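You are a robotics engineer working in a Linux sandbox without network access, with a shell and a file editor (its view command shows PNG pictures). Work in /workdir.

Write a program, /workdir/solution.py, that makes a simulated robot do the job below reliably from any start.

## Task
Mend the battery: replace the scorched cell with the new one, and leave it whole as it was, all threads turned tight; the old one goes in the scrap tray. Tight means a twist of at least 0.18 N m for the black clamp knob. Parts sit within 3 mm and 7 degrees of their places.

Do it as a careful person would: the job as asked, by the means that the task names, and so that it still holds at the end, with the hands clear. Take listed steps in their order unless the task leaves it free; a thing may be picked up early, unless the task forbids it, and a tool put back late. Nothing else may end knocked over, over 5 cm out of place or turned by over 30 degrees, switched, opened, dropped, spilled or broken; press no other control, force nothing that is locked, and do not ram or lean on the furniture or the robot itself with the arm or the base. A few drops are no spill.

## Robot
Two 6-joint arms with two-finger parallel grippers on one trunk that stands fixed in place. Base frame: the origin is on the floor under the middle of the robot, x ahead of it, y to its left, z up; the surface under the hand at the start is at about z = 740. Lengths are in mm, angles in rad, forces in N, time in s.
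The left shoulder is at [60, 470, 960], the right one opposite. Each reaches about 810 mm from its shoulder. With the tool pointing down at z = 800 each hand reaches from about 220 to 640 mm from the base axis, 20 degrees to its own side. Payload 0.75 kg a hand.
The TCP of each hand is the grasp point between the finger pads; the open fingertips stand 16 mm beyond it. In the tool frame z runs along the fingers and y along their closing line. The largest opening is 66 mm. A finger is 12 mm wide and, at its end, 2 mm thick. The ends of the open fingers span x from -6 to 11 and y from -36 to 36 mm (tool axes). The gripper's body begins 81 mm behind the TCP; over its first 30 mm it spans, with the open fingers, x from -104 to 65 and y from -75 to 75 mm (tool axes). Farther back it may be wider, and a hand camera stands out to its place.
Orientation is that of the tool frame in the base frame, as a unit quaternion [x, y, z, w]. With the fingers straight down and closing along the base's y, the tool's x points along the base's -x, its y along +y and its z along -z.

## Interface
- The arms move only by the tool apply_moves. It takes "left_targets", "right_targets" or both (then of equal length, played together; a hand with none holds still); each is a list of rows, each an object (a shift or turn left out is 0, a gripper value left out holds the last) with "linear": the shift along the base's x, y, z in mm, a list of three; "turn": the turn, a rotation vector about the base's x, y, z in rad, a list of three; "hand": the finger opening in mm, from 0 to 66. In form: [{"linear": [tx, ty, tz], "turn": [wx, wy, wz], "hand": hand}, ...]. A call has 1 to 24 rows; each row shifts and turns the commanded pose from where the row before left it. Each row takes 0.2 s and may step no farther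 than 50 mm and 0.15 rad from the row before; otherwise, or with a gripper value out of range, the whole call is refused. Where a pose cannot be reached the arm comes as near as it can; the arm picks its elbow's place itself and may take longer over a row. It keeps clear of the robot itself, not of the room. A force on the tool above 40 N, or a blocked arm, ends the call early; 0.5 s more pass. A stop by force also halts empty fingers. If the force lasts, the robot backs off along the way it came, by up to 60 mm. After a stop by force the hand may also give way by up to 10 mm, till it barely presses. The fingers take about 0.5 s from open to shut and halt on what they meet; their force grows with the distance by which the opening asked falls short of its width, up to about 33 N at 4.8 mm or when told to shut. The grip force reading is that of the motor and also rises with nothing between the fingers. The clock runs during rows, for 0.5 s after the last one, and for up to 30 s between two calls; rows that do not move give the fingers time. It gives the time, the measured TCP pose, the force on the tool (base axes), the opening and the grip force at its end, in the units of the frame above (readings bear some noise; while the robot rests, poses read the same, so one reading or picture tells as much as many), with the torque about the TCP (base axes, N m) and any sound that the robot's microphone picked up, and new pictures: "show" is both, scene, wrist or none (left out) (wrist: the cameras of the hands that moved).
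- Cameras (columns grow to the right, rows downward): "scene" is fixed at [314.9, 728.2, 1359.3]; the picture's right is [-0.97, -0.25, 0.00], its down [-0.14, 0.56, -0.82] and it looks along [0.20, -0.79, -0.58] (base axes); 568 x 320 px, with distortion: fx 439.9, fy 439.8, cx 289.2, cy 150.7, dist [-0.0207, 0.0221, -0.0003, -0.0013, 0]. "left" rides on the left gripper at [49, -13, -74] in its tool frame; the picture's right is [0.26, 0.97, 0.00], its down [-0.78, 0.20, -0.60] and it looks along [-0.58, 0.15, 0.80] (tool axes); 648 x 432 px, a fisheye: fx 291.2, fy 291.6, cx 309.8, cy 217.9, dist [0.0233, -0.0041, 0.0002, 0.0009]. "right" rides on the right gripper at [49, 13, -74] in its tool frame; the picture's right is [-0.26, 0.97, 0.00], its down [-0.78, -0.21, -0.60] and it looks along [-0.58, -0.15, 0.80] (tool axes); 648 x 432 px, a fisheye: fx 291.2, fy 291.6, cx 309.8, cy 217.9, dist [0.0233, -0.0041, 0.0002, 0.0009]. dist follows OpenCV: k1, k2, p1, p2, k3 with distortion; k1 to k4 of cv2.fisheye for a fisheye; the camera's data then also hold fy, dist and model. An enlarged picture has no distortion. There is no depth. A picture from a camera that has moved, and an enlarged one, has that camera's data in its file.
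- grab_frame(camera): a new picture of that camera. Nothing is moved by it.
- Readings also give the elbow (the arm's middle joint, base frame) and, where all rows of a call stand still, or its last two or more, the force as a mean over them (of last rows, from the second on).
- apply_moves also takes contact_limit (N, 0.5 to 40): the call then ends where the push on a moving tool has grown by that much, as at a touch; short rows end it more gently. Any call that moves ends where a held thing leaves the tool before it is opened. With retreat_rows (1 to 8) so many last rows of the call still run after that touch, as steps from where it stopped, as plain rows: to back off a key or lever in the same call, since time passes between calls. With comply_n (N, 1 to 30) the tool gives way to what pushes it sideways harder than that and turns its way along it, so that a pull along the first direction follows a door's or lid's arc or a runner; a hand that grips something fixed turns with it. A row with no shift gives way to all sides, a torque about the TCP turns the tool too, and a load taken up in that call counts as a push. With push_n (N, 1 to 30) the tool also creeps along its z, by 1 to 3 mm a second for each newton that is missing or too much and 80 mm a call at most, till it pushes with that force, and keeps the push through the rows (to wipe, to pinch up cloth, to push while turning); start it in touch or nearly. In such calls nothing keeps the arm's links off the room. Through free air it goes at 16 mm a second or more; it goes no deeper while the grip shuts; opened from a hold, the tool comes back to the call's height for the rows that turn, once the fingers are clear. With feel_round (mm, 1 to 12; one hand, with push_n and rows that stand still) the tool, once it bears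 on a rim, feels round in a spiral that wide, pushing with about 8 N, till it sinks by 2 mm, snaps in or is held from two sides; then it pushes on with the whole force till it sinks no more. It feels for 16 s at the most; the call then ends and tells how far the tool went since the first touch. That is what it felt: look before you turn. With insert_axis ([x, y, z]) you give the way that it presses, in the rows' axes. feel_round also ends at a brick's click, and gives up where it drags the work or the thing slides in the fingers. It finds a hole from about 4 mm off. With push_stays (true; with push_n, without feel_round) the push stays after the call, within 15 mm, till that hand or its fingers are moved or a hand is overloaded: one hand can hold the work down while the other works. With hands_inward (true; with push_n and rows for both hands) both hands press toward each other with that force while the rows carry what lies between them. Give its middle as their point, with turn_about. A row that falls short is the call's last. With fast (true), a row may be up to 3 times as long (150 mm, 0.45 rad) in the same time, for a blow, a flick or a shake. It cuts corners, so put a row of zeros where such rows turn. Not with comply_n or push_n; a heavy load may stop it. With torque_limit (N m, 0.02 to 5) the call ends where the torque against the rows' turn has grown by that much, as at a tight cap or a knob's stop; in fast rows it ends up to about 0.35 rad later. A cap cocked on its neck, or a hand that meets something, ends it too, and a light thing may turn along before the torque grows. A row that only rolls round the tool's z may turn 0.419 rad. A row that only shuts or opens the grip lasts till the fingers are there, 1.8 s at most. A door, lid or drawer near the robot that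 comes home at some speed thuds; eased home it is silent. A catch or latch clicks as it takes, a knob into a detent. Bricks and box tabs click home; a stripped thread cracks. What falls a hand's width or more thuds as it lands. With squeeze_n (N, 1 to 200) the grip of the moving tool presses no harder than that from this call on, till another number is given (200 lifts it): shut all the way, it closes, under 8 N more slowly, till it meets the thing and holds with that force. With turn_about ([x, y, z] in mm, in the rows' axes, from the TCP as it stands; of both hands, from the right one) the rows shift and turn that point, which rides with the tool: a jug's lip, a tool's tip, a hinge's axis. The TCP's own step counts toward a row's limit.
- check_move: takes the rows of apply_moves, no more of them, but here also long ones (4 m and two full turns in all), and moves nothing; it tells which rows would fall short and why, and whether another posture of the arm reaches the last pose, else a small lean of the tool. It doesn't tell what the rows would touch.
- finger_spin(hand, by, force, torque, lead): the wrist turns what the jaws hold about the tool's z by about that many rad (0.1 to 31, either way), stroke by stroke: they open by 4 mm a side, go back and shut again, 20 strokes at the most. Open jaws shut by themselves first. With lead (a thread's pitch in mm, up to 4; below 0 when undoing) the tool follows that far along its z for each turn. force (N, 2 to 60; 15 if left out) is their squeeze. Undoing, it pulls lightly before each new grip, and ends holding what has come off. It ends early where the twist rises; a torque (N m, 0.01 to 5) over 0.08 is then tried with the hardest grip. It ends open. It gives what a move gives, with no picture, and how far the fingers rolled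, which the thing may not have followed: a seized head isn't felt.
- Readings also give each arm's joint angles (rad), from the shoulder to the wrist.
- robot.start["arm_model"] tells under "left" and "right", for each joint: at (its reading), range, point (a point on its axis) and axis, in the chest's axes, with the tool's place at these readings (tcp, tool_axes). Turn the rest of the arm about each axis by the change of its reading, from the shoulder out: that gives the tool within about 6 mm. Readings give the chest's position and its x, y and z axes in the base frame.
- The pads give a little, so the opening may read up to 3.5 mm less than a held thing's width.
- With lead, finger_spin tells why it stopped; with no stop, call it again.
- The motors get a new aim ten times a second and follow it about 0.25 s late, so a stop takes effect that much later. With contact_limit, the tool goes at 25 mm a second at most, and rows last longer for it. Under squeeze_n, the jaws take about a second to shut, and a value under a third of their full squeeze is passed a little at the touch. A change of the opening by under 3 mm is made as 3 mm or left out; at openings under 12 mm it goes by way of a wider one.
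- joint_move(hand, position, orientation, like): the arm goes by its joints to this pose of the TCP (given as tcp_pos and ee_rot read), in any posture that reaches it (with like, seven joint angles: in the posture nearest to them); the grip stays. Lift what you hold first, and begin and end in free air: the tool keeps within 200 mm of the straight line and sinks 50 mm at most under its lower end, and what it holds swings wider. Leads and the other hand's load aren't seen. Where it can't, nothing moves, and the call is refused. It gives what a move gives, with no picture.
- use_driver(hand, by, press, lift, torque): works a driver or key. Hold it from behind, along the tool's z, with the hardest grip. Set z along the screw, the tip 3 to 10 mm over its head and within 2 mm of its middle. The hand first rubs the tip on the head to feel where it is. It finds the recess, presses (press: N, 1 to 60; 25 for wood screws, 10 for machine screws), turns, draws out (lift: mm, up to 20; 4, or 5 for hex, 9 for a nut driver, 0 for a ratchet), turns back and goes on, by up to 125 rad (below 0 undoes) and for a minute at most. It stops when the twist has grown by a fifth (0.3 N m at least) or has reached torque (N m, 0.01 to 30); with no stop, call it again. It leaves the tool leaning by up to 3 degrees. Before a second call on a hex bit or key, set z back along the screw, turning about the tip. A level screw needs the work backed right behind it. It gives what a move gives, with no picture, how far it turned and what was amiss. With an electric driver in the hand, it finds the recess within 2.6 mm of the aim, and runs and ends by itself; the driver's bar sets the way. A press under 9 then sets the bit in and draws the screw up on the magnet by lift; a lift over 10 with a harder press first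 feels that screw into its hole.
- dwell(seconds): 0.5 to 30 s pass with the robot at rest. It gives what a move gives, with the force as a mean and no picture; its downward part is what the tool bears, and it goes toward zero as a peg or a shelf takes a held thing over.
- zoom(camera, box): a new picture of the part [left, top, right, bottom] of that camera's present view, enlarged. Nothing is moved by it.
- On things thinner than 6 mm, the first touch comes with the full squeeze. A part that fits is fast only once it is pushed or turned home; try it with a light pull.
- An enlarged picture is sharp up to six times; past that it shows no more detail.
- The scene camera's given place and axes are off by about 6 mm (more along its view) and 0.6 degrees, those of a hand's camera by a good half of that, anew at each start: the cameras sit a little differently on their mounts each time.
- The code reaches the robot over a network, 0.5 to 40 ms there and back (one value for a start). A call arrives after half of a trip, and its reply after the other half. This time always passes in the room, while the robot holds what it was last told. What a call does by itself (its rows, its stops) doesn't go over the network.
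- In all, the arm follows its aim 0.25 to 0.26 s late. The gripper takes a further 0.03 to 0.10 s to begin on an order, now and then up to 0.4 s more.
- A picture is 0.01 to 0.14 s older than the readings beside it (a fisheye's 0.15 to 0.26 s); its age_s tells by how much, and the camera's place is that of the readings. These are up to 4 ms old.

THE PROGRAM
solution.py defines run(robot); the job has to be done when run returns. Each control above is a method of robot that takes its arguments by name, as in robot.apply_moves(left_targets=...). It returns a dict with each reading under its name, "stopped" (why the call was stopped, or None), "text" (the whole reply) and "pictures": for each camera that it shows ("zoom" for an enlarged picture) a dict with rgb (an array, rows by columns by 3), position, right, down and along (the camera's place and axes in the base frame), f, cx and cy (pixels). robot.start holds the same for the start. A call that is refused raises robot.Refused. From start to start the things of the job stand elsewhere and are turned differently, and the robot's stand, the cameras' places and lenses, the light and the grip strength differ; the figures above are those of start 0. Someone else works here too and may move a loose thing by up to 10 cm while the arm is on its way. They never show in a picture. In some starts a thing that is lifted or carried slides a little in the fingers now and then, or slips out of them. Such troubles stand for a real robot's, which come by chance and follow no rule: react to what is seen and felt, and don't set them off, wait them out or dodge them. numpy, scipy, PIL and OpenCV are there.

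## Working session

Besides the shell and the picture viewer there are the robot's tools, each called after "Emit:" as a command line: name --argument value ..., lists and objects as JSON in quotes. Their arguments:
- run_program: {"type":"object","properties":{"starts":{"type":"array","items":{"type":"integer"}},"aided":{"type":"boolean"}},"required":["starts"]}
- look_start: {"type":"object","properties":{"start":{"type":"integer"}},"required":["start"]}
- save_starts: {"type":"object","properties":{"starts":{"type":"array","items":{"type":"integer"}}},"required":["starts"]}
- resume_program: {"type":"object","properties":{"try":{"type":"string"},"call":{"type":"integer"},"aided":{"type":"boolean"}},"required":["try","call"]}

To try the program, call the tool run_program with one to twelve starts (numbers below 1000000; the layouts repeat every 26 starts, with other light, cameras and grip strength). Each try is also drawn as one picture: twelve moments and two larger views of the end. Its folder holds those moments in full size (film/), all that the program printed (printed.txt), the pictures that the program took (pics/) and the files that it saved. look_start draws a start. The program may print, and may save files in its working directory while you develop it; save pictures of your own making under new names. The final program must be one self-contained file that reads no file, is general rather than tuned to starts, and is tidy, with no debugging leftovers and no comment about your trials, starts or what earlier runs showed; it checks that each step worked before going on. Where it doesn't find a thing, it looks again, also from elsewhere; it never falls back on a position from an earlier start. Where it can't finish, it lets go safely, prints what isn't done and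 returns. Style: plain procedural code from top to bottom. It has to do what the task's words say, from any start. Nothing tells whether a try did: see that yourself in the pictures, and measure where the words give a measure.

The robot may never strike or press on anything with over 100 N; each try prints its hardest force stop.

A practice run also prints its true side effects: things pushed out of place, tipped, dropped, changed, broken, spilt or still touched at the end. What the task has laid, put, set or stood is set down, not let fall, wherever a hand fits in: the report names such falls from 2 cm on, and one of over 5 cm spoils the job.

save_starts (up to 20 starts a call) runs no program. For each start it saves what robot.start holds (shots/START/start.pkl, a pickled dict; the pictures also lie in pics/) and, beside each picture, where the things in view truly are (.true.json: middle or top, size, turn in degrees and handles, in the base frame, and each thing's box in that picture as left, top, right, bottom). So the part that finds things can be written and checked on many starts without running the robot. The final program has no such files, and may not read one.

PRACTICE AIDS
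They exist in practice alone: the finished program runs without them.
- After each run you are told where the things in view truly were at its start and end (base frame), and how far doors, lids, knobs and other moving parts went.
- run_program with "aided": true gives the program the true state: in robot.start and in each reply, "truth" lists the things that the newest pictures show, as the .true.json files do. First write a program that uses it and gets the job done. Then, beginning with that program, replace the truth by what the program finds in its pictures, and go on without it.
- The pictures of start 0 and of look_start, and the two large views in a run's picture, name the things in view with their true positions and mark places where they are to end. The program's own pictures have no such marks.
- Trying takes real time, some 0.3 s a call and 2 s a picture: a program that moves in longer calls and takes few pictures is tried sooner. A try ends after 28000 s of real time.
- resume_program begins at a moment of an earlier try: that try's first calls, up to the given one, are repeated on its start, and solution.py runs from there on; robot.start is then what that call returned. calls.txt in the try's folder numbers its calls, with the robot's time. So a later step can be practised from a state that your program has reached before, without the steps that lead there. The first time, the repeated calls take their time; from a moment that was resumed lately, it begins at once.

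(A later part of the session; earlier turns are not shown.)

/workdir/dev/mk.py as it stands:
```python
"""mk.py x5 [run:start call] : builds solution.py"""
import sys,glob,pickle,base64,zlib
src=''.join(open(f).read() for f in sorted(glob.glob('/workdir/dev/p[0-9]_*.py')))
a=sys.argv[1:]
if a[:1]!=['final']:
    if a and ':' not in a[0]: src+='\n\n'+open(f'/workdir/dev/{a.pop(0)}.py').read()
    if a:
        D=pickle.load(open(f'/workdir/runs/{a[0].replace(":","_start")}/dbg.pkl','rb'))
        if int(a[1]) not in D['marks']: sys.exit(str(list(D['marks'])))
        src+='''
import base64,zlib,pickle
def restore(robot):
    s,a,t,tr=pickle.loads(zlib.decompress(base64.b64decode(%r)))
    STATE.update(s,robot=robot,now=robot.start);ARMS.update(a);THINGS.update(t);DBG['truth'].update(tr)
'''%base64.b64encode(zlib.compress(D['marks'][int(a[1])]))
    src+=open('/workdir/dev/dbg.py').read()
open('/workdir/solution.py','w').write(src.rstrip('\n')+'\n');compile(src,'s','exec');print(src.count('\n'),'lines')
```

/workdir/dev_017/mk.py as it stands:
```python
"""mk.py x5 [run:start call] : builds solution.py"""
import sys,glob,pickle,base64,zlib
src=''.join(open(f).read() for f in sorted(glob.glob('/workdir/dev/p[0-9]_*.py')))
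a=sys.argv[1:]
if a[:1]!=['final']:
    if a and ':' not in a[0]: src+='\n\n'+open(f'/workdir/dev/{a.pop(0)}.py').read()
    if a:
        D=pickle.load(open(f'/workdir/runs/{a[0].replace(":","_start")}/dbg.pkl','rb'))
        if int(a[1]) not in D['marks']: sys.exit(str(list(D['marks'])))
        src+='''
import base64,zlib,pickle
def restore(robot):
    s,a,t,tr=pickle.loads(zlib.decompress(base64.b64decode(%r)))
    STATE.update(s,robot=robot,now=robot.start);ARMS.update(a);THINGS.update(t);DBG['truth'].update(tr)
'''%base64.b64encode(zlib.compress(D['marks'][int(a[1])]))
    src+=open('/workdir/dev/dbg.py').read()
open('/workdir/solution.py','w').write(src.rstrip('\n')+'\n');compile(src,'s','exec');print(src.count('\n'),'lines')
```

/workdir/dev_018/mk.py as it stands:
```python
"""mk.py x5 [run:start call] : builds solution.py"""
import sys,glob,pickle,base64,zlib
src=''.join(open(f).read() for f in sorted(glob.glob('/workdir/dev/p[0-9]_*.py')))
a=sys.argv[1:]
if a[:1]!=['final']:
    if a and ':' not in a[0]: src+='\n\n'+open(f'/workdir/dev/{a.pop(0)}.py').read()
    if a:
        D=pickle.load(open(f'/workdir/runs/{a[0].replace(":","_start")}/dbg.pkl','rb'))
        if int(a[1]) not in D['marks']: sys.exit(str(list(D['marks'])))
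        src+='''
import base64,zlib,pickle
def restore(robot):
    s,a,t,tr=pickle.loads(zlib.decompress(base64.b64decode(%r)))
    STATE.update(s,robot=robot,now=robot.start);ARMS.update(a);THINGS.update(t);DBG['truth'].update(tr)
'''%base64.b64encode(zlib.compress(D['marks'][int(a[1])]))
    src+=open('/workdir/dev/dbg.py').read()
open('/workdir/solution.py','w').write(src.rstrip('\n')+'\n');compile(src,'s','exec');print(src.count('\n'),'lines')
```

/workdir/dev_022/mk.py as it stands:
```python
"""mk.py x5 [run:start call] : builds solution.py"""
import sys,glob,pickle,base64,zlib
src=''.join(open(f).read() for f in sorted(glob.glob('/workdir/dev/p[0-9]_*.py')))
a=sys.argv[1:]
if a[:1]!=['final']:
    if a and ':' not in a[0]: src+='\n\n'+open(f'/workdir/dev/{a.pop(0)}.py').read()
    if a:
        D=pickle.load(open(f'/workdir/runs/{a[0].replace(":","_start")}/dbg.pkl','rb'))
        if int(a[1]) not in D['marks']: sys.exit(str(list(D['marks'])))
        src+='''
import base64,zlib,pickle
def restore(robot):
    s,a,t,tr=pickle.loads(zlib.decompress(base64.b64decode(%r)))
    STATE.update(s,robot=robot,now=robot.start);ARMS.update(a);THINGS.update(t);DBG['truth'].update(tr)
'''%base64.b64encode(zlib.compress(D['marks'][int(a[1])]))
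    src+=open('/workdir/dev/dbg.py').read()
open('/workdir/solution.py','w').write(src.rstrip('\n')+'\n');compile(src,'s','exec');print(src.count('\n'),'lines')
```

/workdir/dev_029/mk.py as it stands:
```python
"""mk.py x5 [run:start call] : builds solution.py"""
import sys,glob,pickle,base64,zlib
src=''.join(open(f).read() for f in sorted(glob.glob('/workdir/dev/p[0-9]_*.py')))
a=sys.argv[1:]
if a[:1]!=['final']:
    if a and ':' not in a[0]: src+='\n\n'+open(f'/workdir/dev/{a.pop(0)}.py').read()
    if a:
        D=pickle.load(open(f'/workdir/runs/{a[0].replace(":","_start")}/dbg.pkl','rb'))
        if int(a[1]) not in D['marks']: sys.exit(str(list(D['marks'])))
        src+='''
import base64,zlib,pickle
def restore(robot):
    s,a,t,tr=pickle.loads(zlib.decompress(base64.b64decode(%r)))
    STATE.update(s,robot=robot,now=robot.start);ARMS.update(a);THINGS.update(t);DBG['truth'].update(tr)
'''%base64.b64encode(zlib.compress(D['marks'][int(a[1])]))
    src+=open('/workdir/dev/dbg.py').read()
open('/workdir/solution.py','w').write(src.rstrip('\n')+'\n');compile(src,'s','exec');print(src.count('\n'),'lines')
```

```bash
cd /workdir && cp -r dev dev_037 && python3 dev/mk.py x10
```

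```text
1941 lines
```

Emit:
run_program --starts '[74,86,89,90,91,92,93,94,95,96]' --aided true

```text
start 74: the program ran to its end; ended at 708 s after 475 calls; force stops 0; side effects: none; picture: runs/038_start74/film.png
truly, at the start (base frame, mm): green cell middle [484.0, 41.0, 782.0], turned -90.0 degrees; green cell middle [456.0, 69.0, 782.0], turned -90.0 degrees; new cell middle [403.0, 191.0, 772.0], turned -157.0 degrees; blue contact lid middle [470.0, 55.0, 817.0], turned -90.0 degrees; black clamp knob middle [470.0, 55.0, 832.0], turned -90.0 degrees; scorched cell middle [456.0, 41.0, 782.0], turned -90.0 degrees; scrap top [442.0, -115.0, 744.0], turned -85.0 degrees; scrap tray middle [442.0, -115.0, 754.0], turned -85.0 degrees; battery case middle [470.0, 55.0, 790.0], turned -90.0 degrees; cell stand middle [490.0, 195.0, 750.0], turned -90.0 degrees; brass contact ring middle [520.0, -270.0, 744.0], turned -90.0 degrees; ball bearing middle [485.0, -335.0, 745.0], turned -90.0 degrees; blue blade fuse middle [468.0, 376.0, 758.0], turned -90.0 degrees; blue spacer middle [595.0, -270.0, 744.0], turned -90.0 degrees; brass contact ring middle [555.0, -335.0, 744.0], turned -90.0 degrees; ball bearing middle [485.0, -405.0, 745.0], turned -90.0 degrees
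truly, at the end (base frame, mm): green cell middle [484.0, 41.0, 782.0], turned -87.0 degrees; green cell middle [456.0, 69.0, 782.0], turned -90.0 degrees; new cell middle [456.0, 41.0, 782.0], turned -80.0 degrees; blue contact lid middle [470.0, 55.0, 817.0], turned -90.0 degrees; black clamp knob middle [470.0, 55.0, 832.0], turned 117.0 degrees; scorched cell middle [423.0, -87.0, 776.0], turned 167.0 degrees; scrap top [442.0, -115.0, 744.0], turned -85.0 degrees; blue blade fuse middle [468.0, 376.0, 758.0], turned -90.0 degrees; red blade fuse middle [468.0, 428.0, 758.0], turned -90.0 degrees; ball bearing middle [485.0, -335.0, 745.0], turned -90.0 degrees; yellow blade fuse middle [468.0, 480.0, 758.0], turned -90.0 degrees; green terminal plug middle [520.0, 376.0, 757.0], turned -90.0 degrees; ball bearing middle [485.0, -405.0, 745.0], turned -90.0 degrees; green terminal plug middle [520.0, 428.0, 757.0], turned 90.0 degrees; cell stand middle [490.0, 195.0, 750.0], turned -90.0 degrees; brass contact ring middle [520.0, -270.0, 744.0], turned -90.0 degrees

start 86: the program ran to its end; ended at 630 s after 338 calls; force stops 0; side effects: pk scorched was dropped, not set down; picture: runs/038_start86/film.png
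truly, at the start (base frame, mm): green cell middle [534.0, 119.0, 782.0], turned -90.0 degrees; green cell middle [506.0, 119.0, 782.0], turned -90.0 degrees; new cell middle [445.0, 203.0, 772.0], turned 36.0 degrees; blue contact lid middle [520.0, 105.0, 817.0], turned -90.0 degrees; black clamp knob middle [520.0, 105.0, 832.0], turned -90.0 degrees; scorched cell middle [506.0, 91.0, 782.0], turned -90.0 degrees; scrap top [636.0, 90.0, 744.0], turned -78.0 degrees; cell stand middle [540.0, 245.0, 750.0], turned -90.0 degrees; battery case middle [520.0, 105.0, 790.0], turned -90.0 degrees; blue blade fuse middle [518.0, 426.0, 758.0], turned -90.0 degrees; red blade fuse middle [518.0, 478.0, 758.0], turned -90.0 degrees; green terminal plug middle [570.0, 426.0, 757.0], turned -90.0 degrees; green terminal plug middle [570.0, 478.0, 757.0], turned 90.0 degrees; yellow blade fuse middle [518.0, 530.0, 758.0], turned -90.0 degrees; slotted pad middle [570.0, 478.0, 747.0], turned -90.0 degrees; orange terminal plug middle [626.0, 426.0, 757.0], turned -90.0 degrees
truly, at the end (base frame, mm): green cell middle [534.0, 119.0, 782.0], turned -90.0 degrees; green cell middle [534.0, 91.0, 782.0], turned -90.0 degrees; green cell middle [506.0, 119.0, 782.0], turned -90.0 degrees; new cell middle [445.0, 203.0, 772.0], turned 36.0 degrees; blue contact lid middle [446.0, 306.0, 747.0], turned -113.0 degrees; black clamp knob middle [378.0, 54.0, 748.0], turned -75.0 degrees; scorched cell middle [694.0, 108.0, 749.0], turned 40.0 degrees; scrap top [630.0, 89.0, 744.0], turned -76.0 degrees; blue blade fuse middle [518.0, 426.0, 758.0], turned -90.0 degrees; ball bearing middle [535.0, -355.0, 745.0], turned -90.0 degrees; ball bearing middle [535.0, -285.0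, 745.0], turned -90.0 degrees; cell stand middle [540.0, 245.0, 750.0], turned -90.0 degrees; red blade fuse middle [518.0, 478.0, 758.0], turned -90.0 degrees; green terminal plug middle [570.0, 426.0, 757.0], turned -90.0 degrees; yellow blade fuse middle [518.0, 530.0, 758.0], turned -90.0 degrees; green terminal plug middle [570.0, 478.0, 757.0], turned 90.0 degrees

start 89: the program ran to its end; ended at 631 s after 415 calls; force stops 0; side effects: none; picture: runs/038_start89/film.png
truly, at the start (base frame, mm): green cell middle [484.0, 119.0, 782.0], turned -90.0 degrees; green cell middle [456.0, 119.0, 782.0], turned -90.0 degrees; new cell middle [409.0, 226.0, 772.0], turned -126.0 degrees; blue contact lid middle [470.0, 105.0, 817.0], turned -90.0 degrees; black clamp knob middle [470.0, 105.0, 832.0], turned -90.0 degrees; scorched cell middle [456.0, 91.0, 782.0], turned -90.0 degrees; scrap top [550.0, -40.0, 744.0], turned -81.0 degrees; battery case middle [470.0, 105.0, 790.0], turned -90.0 degrees; scrap tray middle [550.0, -40.0, 754.0], turned -81.0 degrees; brass contact ring middle [520.0, -220.0, 744.0], turned -90.0 degrees; ball bearing middle [485.0, -285.0, 745.0], turned -90.0 degrees; blue spacer middle [595.0, -220.0, 744.0], turned -90.0 degrees; cell stand middle [490.0, 245.0, 750.0], turned -90.0 degrees; brass contact ring middle [555.0, -285.0, 744.0], turned -90.0 degrees; ball bearing middle [485.0, -355.0, 745.0], turned -90.0 degrees; blue blade fuse middle [468.0, 426.0, 758.0], turned -90.0 degrees
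truly, at the end (base frame, mm): green cell middle [484.0, 119.0, 782.0], turned -91.0 degrees; green cell middle [484.0, 91.0, 782.0], turned -90.0 degrees; green cell middle [456.0, 119.0, 782.0], turned -91.0 degrees; new cell middle [456.0, 91.0, 782.0], turned -44.0 degrees; blue contact lid middle [470.0, 105.0, 817.0], turned -90.0 degrees; black clamp knob middle [470.0, 105.0, 832.0], turned -122.0 degrees; scorched cell middle [531.0, -12.0, 776.0], turned -179.0 degrees; blue blade fuse middle [468.0, 426.0, 758.0], turned -90.0 degrees; ball bearing middle [485.0, -355.0, 745.0], turned -90.0 degrees; ball bearing middle [485.0, -285.0, 745.0], turned -90.0 degrees; cell stand middle [490.0, 245.0, 750.0], turned -90.0 degrees; red blade fuse middle [468.0, 478.0, 758.0], turned -90.0 degrees; green terminal plug middle [520.0, 426.0, 757.0], turned -90.0 degrees; brass contact ring middle [520.0, -220.0, 744.0], turned -90.0 degrees; yellow blade fuse middle [468.0, 530.0, 758.0], turned -90.0 degrees; green terminal plug middle [520.0, 478.0, 757.0], turned 90.0 degrees

start 90: the program ran to its end; ended at 827 s after 537 calls; force stops 0; side effects: none; picture: runs/038_start90/film.png
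truly, at the start (base frame, mm): green cell middle [534.0, 91.0, 782.0], turned -90.0 degrees; green cell middle [506.0, 119.0, 782.0], turned -90.0 degrees; new cell middle [373.0, 207.0, 772.0], turned 96.0 degrees; blue contact lid middle [520.0, 105.0, 817.0], turned -90.0 degrees; black clamp knob middle [520.0, 105.0, 832.0], turned -90.0 degrees; scorched cell middle [506.0, 91.0, 782.0], turned -90.0 degrees; scrap top [458.0, -40.0, 744.0], turned -94.0 degrees; cell stand middle [540.0, 245.0, 750.0], turned -90.0 degrees; blue blade fuse middle [518.0, 426.0, 758.0], turned -90.0 degrees; battery case middle [520.0, 105.0, 790.0], turned -90.0 degrees; green terminal plug middle [570.0, 426.0, 757.0], turned -90.0 degrees; scrap tray middle [458.0, -40.0, 754.0], turned -94.0 degrees; green terminal plug middle [570.0, 478.0, 757.0], turned 90.0 degrees; slotted pad middle [570.0, 478.0, 747.0], turned -90.0 degrees; orange terminal plug middle [626.0, 426.0, 757.0], turned -90.0 degrees; black relay middle [626.0, 478.0, 762.0], turned 90.0 degrees
truly, at the end (base frame, mm): green cell middle [533.0, 119.0, 782.0], turned -90.0 degrees; green cell middle [533.0, 91.0, 782.0], turned -90.0 degrees; green cell middle [506.0, 119.0, 782.0], turned -90.0 degrees; new cell middle [506.0, 91.0, 782.0], turned 175.0 degrees; blue contact lid middle [519.0, 105.0, 817.0], turned -89.0 degrees; black clamp knob middle [520.0, 105.0, 832.0], turned 115.0 degrees; scorched cell middle [443.0, -6.0, 776.0], turned -180.0 degrees; scrap top [458.0, -40.0, 744.0], turned -94.0 degrees; blue blade fuse middle [518.0, 426.0, 758.0], turned -90.0 degrees; ball bearing middle [535.0, -355.0, 745.0], turned -90.0 degrees; ball bearing middle [535.0, -285.0, 745.0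], turned -90.0 degrees; cell stand middle [540.0, 245.0, 750.0], turned -90.0 degrees; green terminal plug middle [570.0, 426.0, 757.0], turned -90.0 degrees; brass contact ring middle [570.0, -220.0, 744.0], turned -90.0 degrees; green terminal plug middle [570.0, 478.0, 757.0], turned 90.0 degrees; battery case middle [520.0, 105.0, 790.0], turned -90.0 degrees

start 91: the program ran to its end; ended at 606 s after 389 calls; force stops 0; side effects: none; picture: runs/038_start91/film.png
truly, at the start (base frame, mm): green cell middle [484.0, 91.0, 782.0], turned -90.0 degrees; new cell middle [543.0, 49.0, 772.0], turned -64.0 degrees; blue contact lid middle [470.0, 105.0, 817.0], turned -90.0 degrees; black clamp knob middle [470.0, 105.0, 832.0], turned -90.0 degrees; scorched cell middle [456.0, 91.0, 782.0], turned -90.0 degrees; scrap top [473.0, -54.0, 744.0], turned -70.0 degrees; cell stand middle [490.0, 245.0, 750.0], turned -90.0 degrees; battery case middle [470.0, 105.0, 790.0], turned -90.0 degrees; blue blade fuse middle [468.0, 426.0, 758.0], turned -90.0 degrees; green terminal plug middle [520.0, 426.0, 757.0], turned -90.0 degrees; red blade fuse middle [468.0, 478.0, 758.0], turned -90.0 degrees; scrap tray middle [473.0, -54.0, 754.0], turned -70.0 degrees; orange terminal plug middle [576.0, 426.0, 757.0], turned -90.0 degrees; green terminal plug middle [520.0, 478.0, 757.0], turned 90.0 degrees; slotted pad middle [520.0, 478.0, 747.0], turned -90.0 degrees; yellow blade fuse middle [468.0, 530.0, 758.0], turned -90.0 degrees
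truly, at the end (base frame, mm): green cell middle [484.0, 119.0, 782.0], turned -89.0 degrees; green cell middle [484.0, 91.0, 782.0], turned -90.0 degrees; green cell middle [456.0, 119.0, 782.0], turned -90.0 degrees; new cell middle [456.0, 91.0, 782.0], turned 14.0 degrees; blue contact lid middle [469.0, 105.0, 817.0], turned -89.0 degrees; black clamp knob middle [470.0, 105.0, 832.0], turned -123.0 degrees; scorched cell middle [447.0, -33.0, 776.0], turned 167.0 degrees; scrap top [472.0, -54.0, 744.0], turned -70.0 degrees; ball bearing middle [485.0, -355.0, 745.0], turned -90.0 degrees; ball bearing middle [485.0, -285.0, 745.0], turned -90.0 degrees; cell stand middle [490.0, 245.0, 750.0], turned -90.0 degrees; green terminal plug middle [520.0, 426.0, 757.0], turned -90.0 degrees; green terminal plug middle [520.0, 478.0, 757.0], turned 90.0 degrees; brass contact ring middle [520.0, -220.0, 744.0], turned -90.0 degrees; slotted pad middle [520.0, 478.0, 747.0], turned -90.0 degrees; brass contact ring middle [555.0, -355.0, 744.0], turned -90.0 degrees

start 92: the program ran to its end; ended at 794 s after 509 calls; force stops 0; side effects: none; picture: runs/038_start92/film.png
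truly, at the start (base frame, mm): green cell middle [484.0, 41.0, 782.0], turned -90.0 degrees; green cell middle [456.0, 69.0, 782.0], turned -90.0 degrees; new cell middle [579.0, 0.0, 772.0], turned -39.0 degrees; blue contact lid middle [470.0, 55.0, 817.0], turned -90.0 degrees; black clamp knob middle [470.0, 55.0, 832.0], turned -90.0 degrees; scorched cell middle [456.0, 41.0, 782.0], turned -90.0 degrees; scrap top [532.0, -107.0, 744.0], turned -75.0 degrees; cell stand middle [490.0, 195.0, 750.0], turned -90.0 degrees; battery case middle [470.0, 55.0, 790.0], turned -90.0 degrees; blue blade fuse middle [468.0, 376.0, 758.0], turned -90.0 degrees; green terminal plug middle [520.0, 376.0, 757.0], turned -90.0 degrees; red blade fuse middle [468.0, 428.0, 758.0], turned -90.0 degrees; orange terminal plug middle [576.0, 376.0, 757.0], turned -90.0 degrees; scrap tray middle [532.0, -107.0, 754.0], turned -75.0 degrees; green terminal plug middle [520.0, 428.0, 757.0], turned 90.0 degrees; slotted pad middle [520.0, 428.0, 747.0], turned -90.0 degrees
truly, at the end (base frame, mm): green cell middle [484.0, 69.0, 782.0], turned -90.0 degrees; green cell middle [484.0, 41.0, 782.0], turned -90.0 degrees; green cell middle [456.0, 69.0, 782.0], turned -89.0 degrees; new cell middle [456.0, 41.0, 782.0], turned 169.0 degrees; blue contact lid middle [470.0, 55.0, 817.0], turned -90.0 degrees; black clamp knob middle [470.0, 55.0, 832.0], turned -130.0 degrees; scorched cell middle [527.0, -141.0, 776.0], turned 109.0 degrees; scrap top [532.0, -107.0, 744.0], turned -75.0 degrees; blue blade fuse middle [468.0, 376.0, 758.0], turned -90.0 degrees; red blade fuse middle [468.0, 428.0, 758.0], turned -90.0 degrees; ball bearing middle [485.0, -335.0, 745.0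], turned -90.0 degrees; ball bearing middle [485.0, -405.0, 745.0], turned -90.0 degrees; yellow blade fuse middle [468.0, 480.0, 758.0], turned -90.0 degrees; green terminal plug middle [520.0, 376.0, 757.0], turned -90.0 degrees; cell stand middle [490.0, 195.0, 750.0], turned -90.0 degrees; green terminal plug middle [520.0, 428.0, 757.0], turned 90.0 degrees

start 93: the program ran to its end; ended at 734 s after 482 calls; force stops 0; side effects: none; picture: runs/038_start93/film.png
truly, at the start (base frame, mm): green cell middle [484.0, 41.0, 782.0], turned -90.0 degrees; green cell middle [456.0, 69.0, 782.0], turned -90.0 degrees; new cell middle [361.0, 237.0, 772.0], turned 125.0 degrees; blue contact lid middle [470.0, 55.0, 817.0], turned -90.0 degrees; black clamp knob middle [470.0, 55.0, 832.0], turned -90.0 degrees; scorched cell middle [456.0, 41.0, 782.0], turned -90.0 degrees; scrap top [581.0, -30.0, 744.0], turned -86.0 degrees; cell stand middle [490.0, 195.0, 750.0], turned -90.0 degrees; battery case middle [470.0, 55.0, 790.0], turned -90.0 degrees; blue blade fuse middle [468.0, 376.0, 758.0], turned -90.0 degrees; green terminal plug middle [520.0, 376.0, 757.0], turned -90.0 degrees; red blade fuse middle [468.0, 428.0, 758.0], turned -90.0 degrees; scrap tray middle [581.0, -30.0, 754.0], turned -86.0 degrees; orange terminal plug middle [576.0, 376.0, 757.0], turned -90.0 degrees; green terminal plug middle [520.0, 428.0, 757.0], turned 90.0 degrees; slotted pad middle [520.0, 428.0, 747.0], turned -90.0 degrees
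truly, at the end (base frame, mm): green cell middle [484.0, 69.0, 782.0], turned -93.0 degrees; green cell middle [484.0, 41.0, 782.0], turned -92.0 degrees; green cell middle [456.0, 69.0, 782.0], turned -91.0 degrees; new cell middle [456.0, 41.0, 782.0], turned -156.0 degrees; blue contact lid middle [470.0, 55.0, 817.0], turned -90.0 degrees; black clamp knob middle [470.0, 55.0, 832.0], turned -127.0 degrees; scorched cell middle [571.0, -63.0, 776.0], turned 103.0 degrees; scrap top [581.0, -30.0, 744.0], turned -86.0 degrees; blue blade fuse middle [468.0, 376.0, 758.0], turned -90.0 degrees; red blade fuse middle [468.0, 428.0, 758.0], turned -90.0 degrees; ball bearing middle [485.0, -335.0, 745.0], turned -90.0 degrees; yellow blade fuse middle [468.0, 480.0, 758.0], turned -90.0 degrees; ball bearing middle [485.0, -405.0, 745.0], turned -90.0 degrees; green terminal plug middle [520.0, 376.0, 757.0], turned -90.0 degrees; green terminal plug middle [520.0, 428.0, 757.0], turned 90.0 degrees; cell stand middle [490.0, 195.0, 750.0], turned -90.0 degrees

start 94: the program ran to its end; ended at 734 s after 466 calls; force stops 0; side effects: none; picture: runs/038_start94/film.png
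truly, at the start (base frame, mm): green cell middle [484.0, 91.0, 782.0], turned -90.0 degrees; green cell middle [456.0, 119.0, 782.0], turned -90.0 degrees; new cell middle [360.0, 19.0, 772.0], turned -148.0 degrees; blue contact lid middle [470.0, 105.0, 817.0], turned -90.0 degrees; black clamp knob middle [470.0, 105.0, 832.0], turned -90.0 degrees; scorched cell middle [456.0, 91.0, 782.0], turned -90.0 degrees; scrap top [467.0, -46.0, 744.0], turned -94.0 degrees; scrap tray middle [467.0, -46.0, 754.0], turned -94.0 degrees; battery case middle [470.0, 105.0, 790.0], turned -90.0 degrees; brass contact ring middle [520.0, -220.0, 744.0], turned -90.0 degrees; cell stand middle [490.0, 245.0, 750.0], turned -90.0 degrees; ball bearing middle [485.0, -285.0, 745.0], turned -90.0 degrees; blue spacer middle [595.0, -220.0, 744.0], turned -90.0 degrees; blue blade fuse middle [468.0, 426.0, 758.0], turned -90.0 degrees; brass contact ring middle [555.0, -285.0, 744.0], turned -90.0 degrees; green terminal plug middle [520.0, 426.0, 757.0], turned -90.0 degrees
truly, at the end (base frame, mm): green cell middle [484.0, 119.0, 782.0], turned -90.0 degrees; green cell middle [483.0, 91.0, 782.0], turned -87.0 degrees; green cell middle [456.0, 119.0, 782.0], turned -90.0 degrees; new cell middle [456.0, 91.0, 782.0], turned -47.0 degrees; blue contact lid middle [470.0, 105.0, 817.0], turned -90.0 degrees; black clamp knob middle [470.0, 105.0, 832.0], turned -121.0 degrees; scorched cell middle [456.0, -15.0, 776.0], turned -179.0 degrees; scrap top [467.0, -46.0, 744.0], turned -94.0 degrees; blue blade fuse middle [468.0, 426.0, 758.0], turned -90.0 degrees; ball bearing middle [485.0, -355.0, 745.0], turned -90.0 degrees; ball bearing middle [485.0, -285.0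, 745.0], turned -90.0 degrees; cell stand middle [490.0, 245.0, 750.0], turned -90.0 degrees; red blade fuse middle [468.0, 478.0, 758.0], turned -90.0 degrees; green terminal plug middle [520.0, 426.0, 757.0], turned -90.0 degrees; yellow blade fuse middle [468.0, 530.0, 758.0], turned -90.0 degrees; green terminal plug middle [520.0, 478.0, 757.0], turned 90.0 degrees

start 95: the program ran to its end; ended at 590 s after 387 calls; force stops 0; side effects: none; picture: runs/038_start95/film.png
truly, at the start (base frame, mm): green cell middle [484.0, 119.0, 782.0], turned -90.0 degrees; green cell middle [456.0, 119.0, 782.0], turned -90.0 degrees; new cell middle [408.0, 189.0, 772.0], turned -63.0 degrees; blue contact lid middle [470.0, 105.0, 817.0], turned -90.0 degrees; black clamp knob middle [470.0, 105.0, 832.0], turned -90.0 degrees; scorched cell middle [456.0, 91.0, 782.0], turned -90.0 degrees; scrap top [455.0, -49.0, 744.0], turned -112.0 degrees; scrap tray middle [455.0, -49.0, 754.0], turned -112.0 degrees; cell stand middle [490.0, 245.0, 750.0], turned -90.0 degrees; brass contact ring middle [520.0, -220.0, 744.0], turned -90.0 degrees; battery case middle [470.0, 105.0, 790.0], turned -90.0 degrees; ball bearing middle [485.0, -285.0, 745.0], turned -90.0 degrees; blue blade fuse middle [468.0, 426.0, 758.0], turned -90.0 degrees; green terminal plug middle [520.0, 426.0, 757.0], turned -90.0 degrees; brass contact ring middle [555.0, -285.0, 744.0], turned -90.0 degrees; blue spacer middle [595.0, -220.0, 744.0], turned -90.0 degrees
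truly, at the end (base frame, mm): green cell middle [484.0, 119.0, 782.0], turned -90.0 degrees; green cell middle [483.0, 91.0, 782.0], turned -88.0 degrees; green cell middle [456.0, 119.0, 782.0], turned -92.0 degrees; new cell middle [456.0, 91.0, 782.0], turned 19.0 degrees; blue contact lid middle [469.0, 105.0, 817.0], turned -90.0 degrees; black clamp knob middle [470.0, 105.0, 832.0], turned -117.0 degrees; scorched cell middle [455.0, -14.0, 776.0], turned -178.0 degrees; scrap top [454.0, -49.0, 744.0], turned -112.0 degrees; blue blade fuse middle [468.0, 426.0, 758.0], turned -90.0 degrees; ball bearing middle [485.0, -355.0, 745.0], turned -90.0 degrees; ball bearing middle [485.0, -285.0, 745.0], turned -90.0 degrees; cell stand middle [490.0, 245.0, 750.0], turned -90.0 degrees; red blade fuse middle [468.0, 478.0, 758.0], turned -90.0 degrees; green terminal plug middle [520.0, 426.0, 757.0], turned -90.0 degrees; yellow blade fuse middle [468.0, 530.0, 758.0], turned -90.0 degrees; brass contact ring middle [520.0, -220.0, 744.0], turned -90.0 degrees

start 96: the program ran to its end; ended at 577 s after 374 calls; force stops 0; side effects: none; picture: runs/038_start96/film.png
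truly, at the start (base frame, mm): green cell middle [484.0, 91.0, 782.0], turned -90.0 degrees; green cell middle [456.0, 119.0, 782.0], turned -90.0 degrees; new cell middle [366.0, 118.0, 772.0], turned -159.0 degrees; blue contact lid middle [470.0, 105.0, 817.0], turned -90.0 degrees; black clamp knob middle [470.0, 105.0, 832.0], turned -90.0 degrees; scorched cell middle [456.0, 91.0, 782.0], turned -90.0 degrees; scrap top [446.0, -55.0, 744.0], turned -151.0 degrees; cell stand middle [490.0, 245.0, 750.0], turned -90.0 degrees; battery case middle [470.0, 105.0, 790.0], turned -90.0 degrees; scrap tray middle [446.0, -55.0, 754.0], turned -151.0 degrees; green terminal plug middle [520.0, 426.0, 757.0], turned -90.0 degrees; orange terminal plug middle [576.0, 426.0, 757.0], turned -90.0 degrees; slotted pad middle [520.0, 478.0, 747.0], turned -90.0 degrees; black relay middle [576.0, 478.0, 762.0], turned 90.0 degrees; brass contact ring middle [520.0, -220.0, 744.0], turned -90.0 degrees; black relay middle [576.0, 530.0, 762.0], turned -90.0 degrees
truly, at the end (base frame, mm): green cell middle [484.0, 119.0, 782.0], turned -91.0 degrees; green cell middle [483.0, 91.0, 782.0], turned -91.0 degrees; green cell middle [456.0, 119.0, 782.0], turned -94.0 degrees; new cell middle [455.0, 91.0, 782.0], turned -59.0 degrees; blue contact lid middle [469.0, 105.0, 817.0], turned -90.0 degrees; black clamp knob middle [470.0, 105.0, 832.0], turned -137.0 degrees; scorched cell middle [412.0, -60.0, 776.0], turned 166.0 degrees; scrap top [446.0, -55.0, 744.0], turned -151.0 degrees; ball bearing middle [485.0, -355.0, 745.0], turned -90.0 degrees; ball bearing middle [485.0, -285.0, 745.0], turned -90.0 degrees; cell stand middle [490.0, 245.0, 750.0],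 turned -90.0 degrees; green terminal plug middle [520.0, 426.0, 757.0], turned -90.0 degrees; green terminal plug middle [520.0, 478.0, 757.0], turned 90.0 degrees; brass contact ring middle [520.0, -220.0, 744.0], turned -90.0 degrees; brass contact ring middle [555.0, -355.0, 744.0], turned -90.0 degrees; slotted pad middle [520.0, 478.0, 747.0], turned -90.0 degrees
```

```bash
cd /workdir; dev/sm 038; grep -v '^$' runs/038_start86/printed.txt | awk '/^>> scrap_cell/{f=1} f' | grep -v -E '^ +(error|st )' | sed 's/ lead.*//' | cut -c1-140 | head -70
```

```text
== 038_start74/printed.txt
!! plan {'old cell': 4, 'knob': 2}
!! fake slip knob 106 [-1.  0. 98.]
!! fake slip old cell 210 [-17. -19.  49.]
The battery is mended.
F0.37 F0.25 F0.33 F0.43 F0.39 
== 038_start86/printed.txt
!! plan {'new cell': 3, 'old cell': 4}
!! fake slip old cell 173 [ 38.   7. 121.]
Mishap: the old cell has slipped out of the fingers.
   not sighted old cell 179 0.47
   not sighted old cell 200 0.43
Mishap: the old cell is out of reach.
   not sighted old cell 230 0.35
Mishap: the old cell is out of reach.
   not sighted old cell 258 0.28
Mishap: the old cell is out of reach.
Mishap: the old cell is out of reach.
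   not sighted old cell 287 0.27
Mishap: the old cell is out of reach.
   not sighted old cell 314 0.28
Mishap: the old cell is out of reach.
Not done: putting the scorched cell in the scrap tray; putting the new cell in; putting the lid on; screwing the knob tight; making sure that the scor

== 038_start89/printed.txt
!! plan {'new cell': 1, 'old cell': 1}
!! fake slip old cell 156 [-14. -15.  12.]
!! fake slip new cell 195 [-59. 116.  18.]
The battery is mended.
F0.37 F0.45 F0.4 F0.41 
== 038_start90/printed.txt
!! plan {'knob': 5, 'old cell': 5}
!! fake slip knob 104 [-70.   3. 103.]
Mishap: the knob has slipped out of the fingers.
!! fake slip old cell 260 [ -77. -111.   44.]
Mishap: the old cell has slipped out of the fingers.
The battery is mended.
F0.4 F0.3 F0.4 F0.35 F0.29 F0.25 F0.33 
== 038_start91/printed.txt
!! plan {'new cell': 3, 'old cell': 1}
!! fake slip old cell 158 [-14. -14.  10.]
Mishap: the new cell is out of reach.
!! fake slip new cell 205 [ 98. 217.  71.]
Mishap: the new cell has slipped out of the fingers.
The battery is mended.
F0.36 F0.45 F0.33 F0.31 
== 038_start92/printed.txt
!! plan {'new cell': 6, 'old cell': 1}
!! fake slip old cell 165 [-13. -15.  15.]
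!! fake slip new cell 244 [-186.  -92.    5.]
The battery is mended.
T0.02 F0.36 F0.37 F0.29 F0.32 
== 038_start93/printed.txt
!! plan {'knob': 4, 'old cell': 5}
!! fake slip knob 110 [-1. -0. 98.]
!! fake slip old cell 182 [-131.  -76.   73.]
Mishap: the old cell has slipped out of the fingers.
The battery is mended.
F0.33 F0.36 F0.38 F0.37 
== 038_start94/printed.txt
!! plan {'knob2': 2, 'old cell': 1}
!! fake slip old cell 146 [-14. -15.  11.]
!! fake slip knob2 247 [-92.  49. 100.]
Mishap: the knob has slipped out of the fingers.
   not sighted knob 258 0.85
   not sighted knob 289 0.79
Mishap: the knob doesn't stay as it was put.
   not sighted knob 333 0.54
The battery is mended.
F0.38 F0.29 F0.26 F0.39 F0.42 F0.27 F0.38 
== 038_start95/printed.txt
!! plan {'lid2': 6, 'lid': 2}
!! fake slip lid 130 [  1.  -2. 106.]
Mishap: the lid has slipped out of the fingers.
!! fake slip lid2 261 [ -0.  -0. 101.]
Mishap: the lid has slipped out of the fingers.
The battery is mended.
F0.27 F0.35 F0.33 F0.33 F0.33 
== 038_start96/printed.txt
!! plan {'old cell': 6, 'knob': 3}
!! fake slip knob 81 [-0.  2. 91.]
!! fake slip old cell 156 [ -57. -166.   42.]
Mishap: the old cell has slipped out of the fingers.
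   not sighted knob 245 0.23
The battery is mended.
F0.29 F0.44 F0.39 F0.29 
>> scrap_cell ['left'] call 157 t 237.4 real 381
>> remove_cell ['left'] call 157 t 237.4 real 381
>> find_scorched ['left'] call 157 t 237.4 real 381
  travel [66] 157+1 ->  [-47.3   9.1 126.3] ax [14.6 -2. ] yaw -8.2 F [-5.0, 5.3, 1.0] Mz -0.04 w 65.5
     fit 159 90 battery 0.81 [0.7  0.72 0.18] [ 0.26 -0.27  0.19]
  sight_battery [] 158+1 ->  [-47.4   9.1 126.3] ax [14.3 -2.3] yaw -8.4 F [-5.0, 5.3, 1.0] Mz -0.04 w 65.5
  travel [30] 159+1 ->  [-14.  -11.5 125.3] ax [13.3 13.8] yaw 45.1 F [-8.5, 10.3, 0.7] Mz -0.05 w 30.5
     fit 161 91 battery 0.75 [-1.15  1.21  0.73] [0.38 0.4  0.07]
  sight_battery [] 160+1 ->  [-13.7 -11.9 124.5] ax [13.7 13.4] yaw 45.1 F [-8.5, 10.3, 0.7] Mz -0.05 w 30.5
  go_exactly [2, 3] 161+1 ->  [-13.6 -13.3 102.7] ax [14.5 13. ] yaw 45.0 F [0.2, -0.1, 1.3] Mz -0.04 w 30.5
     fit 163 92 battery 0.69 [ 0.38 -0.01  0.35] [-0.01 -0.07 -0.08]
  sight_battery [] 162+1 ->  [-13.8 -13.4 102.4] ax [14.4 13. ] yaw 45.1 F [0.2, -0.1, 1.3] Mz -0.04 w 30.5
  go_exactly [1, 3] 163+1 ->  [-14.2 -14.6  93.3] ax [14.2 13.8] yaw 45.0 F [-7.1, 7.9, 1.1] Mz 0.08 w 30.5
  go_exactly [1, 3] 164+1 ->  [-14.2 -14.6  75.1] ax [14.7 13.3] yaw 44.2 F [0.0, -1.6, 1.3] Mz -0.02 w 30.5
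  go_exactly [0.7, 1.5] 165+2 ->  [-13.7 -14.2  65.1] ax [13.7 13.8] yaw 45.2 F [-6.2, 5.3, 0.2] Mz -0.02 w 30.5
  close_on ['old cell'] 167+1 ->  [-14.  -14.2  66.4] ax [13.5 13.7] yaw 45.3 F [-7.3, 7.6, 0.1] Mz -0.01 w 17.1
  rise [10] 168+1 ->  [-13.4 -13.7  19.1] ax [ 0.1 -0.3] yaw 45.2 F [-0.6, -1.2, -3.5] Mz 0.05 w 17.1
     fit 170 93 cell 0.74 [-1.04  0.15  1.88] [ 0.56 -0.62  0.  ]
     fit 170 94 cell 0.74 [-1.08  0.15  2.01] [ 0.59 -0.73  0.  ]
     fit 170 95 cell 0.65 [3.14 0.39 4.62] [ 0.36 -3.22  0.  ]
     fit 170 96 cell 0.66 [4.69 0.54 8.1 ] [ 0.28 -4.42  0.  ]
     fit 170 97 cell 0.49 [ 1.5   0.56 -0.04] [ 0.34 -1.26  0.  ]
     fit 170 98 cell 0.73 [ 8.47  3.07 -5.19] [ 2.61 -4.31  0.  ]
     fit 170 99 battery 0.66 [-0.03 -0.05 -0.17] [ 0.18 -0.08  0.08]
  sight_battery [] 169+1 ->  [-14.2 -14.2  21.3] ax [ 0.2 -0.9] yaw 45.2 F [-0.6, -1.2, -3.5] Mz 0.05 w 17.1
  rise [18] 170+1 ->  [-13.2 -14.9  40.1] ax [ 0.  -0.9] yaw 45.1 F [2.9, -3.1, -3.7] Mz 0.04 w 17.1
  rise [20] 171+1 ->  [-26.5 -31.4  61.5] ax [-0.2 -0.5] yaw 45.1 F [1.0, -1.0, -3.9] Mz -0.1 w 17.1
>> fetch ['old cell', 'left'] call 172 t 261.4 real 412
!! fake slip old cell 173 [ 38.   7. 121.]
   # 174 apply_moves None ['heard: thud, thud']
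Mishap: the old cell has slipped out of the fingers.
>> recover ['left', 'old cell'] call 175 t 267.3 real 418
  travel [66] 176+2 ->  [-15.9  14.3 140.3] ax [11.1 -8.5] yaw -37.9 F [7.9, -6.5, -1.7] Mz 0.03 w 66.0
     fit 179 100 cell 0.47 [-3.48  5.86 -0.97] [-0.32  0.22  0.  ]
   not sighted old cell 179 0.47
  is_seated ['old cell'] 178+1 -> False [-15.9  14.3 140.3] ax [11.1 -8.5] yaw -37.9 F [7.9, -6.5, -1.7] Mz 0.03 w 66.0
>> find ['left', 'old cell'] call 179 t 271.5 real 424
  travel [66] 179+1 ->  [-67.1  31.8 158.5] ax [10.7 -9.1] yaw -39.9 F [6.2, -4.5, -0.9] Mz 0.04 w 66.0
     fit 182 101 cell0 0.48 [ 2.14 -6.47  7.32] [-6.08  3.01  0.  ]
     fit 182 102 cell0 0.57 [-0.14  8.15  7.14] [12.47 -3.65 -0.01]
     fit 182 103 cell0 0.48 [-9.41  0.16  0.  ] [-0.74 -7.3  -0.  ]
     fit 182 104 cell0 0.47 [16.49 -1.71 -5.42] [ -9.27 -11.63  -0.01]
     fit 182 105 cell0 0.74 [-14.27  10.59   2.12] [ 7.63 -0.7   0.  ]
     fit 182 106 cell0 0.4 [-13.12   3.75  -5.57] [ 1.5   2.21 -0.  ]
     fit 182 107 cell0 0.57 [-3.21  9.14  6.09] [13.11 -3.47 -0.  ]
     fit 182 108 cell 0.69 [ 0.09 -0.05 -0.37] [0.76 1.92 0.  ]
     fit 182 109 cell0 0.64 [11.65 -0.57  9.34] [ 4.53 -6.22  0.01]
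     fit 182 110 cell0 0.57 [ 43.46 -13.12   9.87] [16.93  0.75  0.  ]
     fit 182 111 cell0 0.66 [15.8  -1.19 10.08] [  5.62 -11.11   0.  ]
     fit 182 112 cell0 0.42 [0.52 1.61 1.43] [-1.17  1.77 -0.  ]
     fit 182 113 cell0 0.53 [-5.68 11.23  4.4 ] [17.71  4.94 -0.01]
     fit 182 114 cell0 0.55 [ 1.28 -2.63 -0.75] [-0.04  3.68  0.  ]
     fit 182 115 cell0 0.36 [-7.03 -9.72  5.53] [ 1.55 -2.94  0.  ]
     fit 182 116 cell0 0.62 [15.92 -6.09 12.59] [-2.11 -6.56  0.  ]
     fit 182 117 cell0 0.4 [-9.32  1.97  7.15] [ 0.17 -2.78 -0.  ]
     fit 182 118 cell0 0.52 [ -4.35 -11.23   6.39] [-13.35   1.97   0.  ]
     fit 182 119 cell0 0.48 [ -1.26 -11.69   8.79] [-18.86  -1.14  -0.  ]
     fit 182 120 cell0 0.46 [-7.79  7.24  4.25] [6.35 1.61 0.  ]
     fit 182 121 cell 0.64 [ 0.87 -0.15  0.1 ] [-0.02 -0.23 -0.  ]
     fit 183 122 cell0 0.65 [-8.65  4.18  1.53] [-0.5   1.95  0.  ]
     fit 183 123 cell0 0.6 [-9.78  5.16  3.92] [-2.16  1.44  0.  ]
     fit 183 124 cell0 0.65 [ 1.06 -7.14 -3.1 ] [-0.17  5.43  0.02]
     fit 183 125 cell0 0.59 [ 10.91 -14.68  -6.95] [-4.36 -1.3  -0.  ]
     fit 183 126 cell0 0.63 [ 1.67 -6.66 -2.87] [0.88 3.76 0.01]
     fit 183 127 cell0 0.54 [  8.47 -10.73   2.03] [-2.37 -2.92  0.  ]
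     fit 183 128 cell 0.66 [ 1.48 -1.99 -1.02] [ 1.91  1.46 -0.  ]
     fit 183 129 cell0 0.77 [-3.39  2.72  1.  ] [ 1.96 -1.1  -0.  ]
     fit 183 130 cell0 0.77 [-3.33  2.53  1.31] [ 1.07 -1.13  0.  ]
     fit 183 131 cell0 0.56 [  7.99 -12.6  -12.29] [-0.84  2.13  0.  ]
     fit 183 132 cell0 0.73 [ 6.8  -8.55  5.32] [-18.61 -16.85   0.03]
```

```bash
cd /workdir && grep -v '^$' runs/038_start91/printed.txt | grep -v -E '^ +(error|st |fit )' | sed 's/ ax .*//' | cut -c1-140 | grep -n -E -A1 "new cell|survey|Mishap" | head -70
```

```text
1:!! plan {'new cell': 3, 'old cell': 1}
2->> find_battery ['left'] call 0 t 0.0 real 0
--
5:>> survey ['left'] call 10 t 9.7 real 32
6-  travel [66] 10+1 ->  [-185.5  125.2  291.1]
--
16:  spot ['new cell'] 20+3 -> False [-168.4 -107.8  282.5]
17-  spot_tray [] 23+1 -> True [-168.4 -107.8  282.5]
--
21:  spot ['new cell'] 26+4 -> False [-170.6   11.8  287.9]
22-  travel [] 31+1 ->  [-172.4  143.6  290.7]
23:  spot ['new cell'] 32+2 -> True [-172.4  143.6  290.7]
24-     at [593.27  -3.99 748.18] 148 lean 66
--
150:>> fetch ['new cell', 'left'] call 184 t 278.0 real 469
151:Mishap: the new cell is out of reach.
152:>> recover ['left', 'new cell'] call 184 t 278.0 real 469
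153-  rise [40] 185+1 ->  [ -34.5 -129.   122.2]
154:>> find ['left', 'new cell'] call 186 t 282.3 real 472
155-  travel [66] 186+1 ->  [ 46.7 -22.3 154. ]
156:  spot ['new cell'] 187+2 -> True [ 46.7 -22.3 154. ]
157-     at [532.78  35.98 739.61] 16 lean 0
--
159:>> fetch ['new cell', 'left'] call 189 t 284.9 real 480
160:>> pick_up ['left', 'new cell'] call 189 t 284.9 real 480
161-   lean 0 at [533.  36. 740.] tool yaw 20 tilt 15
--
166:  close_on ['new cell'] 199+1 ->  [ 72.8 -57.5  56.4]
167-  rise [15] 200+1 ->  [ 73.9 -60.9  17.7]
--
170:!! fake slip new cell 205 [ 98. 217.  71.]
171:Mishap: the new cell has slipped out of the fingers.
172:>> recover ['left', 'new cell'] call 207 t 311.1 real 509
173-  rise [40] 208+1 ->  [100.2 214.7 165.7]
174:>> find ['left', 'new cell'] call 209 t 314.8 real 512
175-  travel [66] 209+2 ->  [ 30.2 235.5 162. ]
176:  spot ['new cell'] 211+2 -> True [ 30.2 235.5 162. ]
177-     at [564.22 308.42 739.62] -9 lean 0
--
179:>> fetch ['new cell', 'left'] call 213 t 317.9 real 519
180:>> pick_up ['left', 'new cell'] call 213 t 317.9 real 519
181-   lean 0 at [564. 308. 740.] tool yaw -12 tilt 0
--
186:  close_on ['new cell'] 220+1 ->  [ 97.9 216.9  56. ]
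187-  rise [15] 221+1 ->  [100.4 216.1  20.6]
--
198:  is_seated ['new cell'] 242+2 -> True [-19.6 -22.5 100.7]
199->> fit_lid ['left'] call 244 t 362.4 real 581
```

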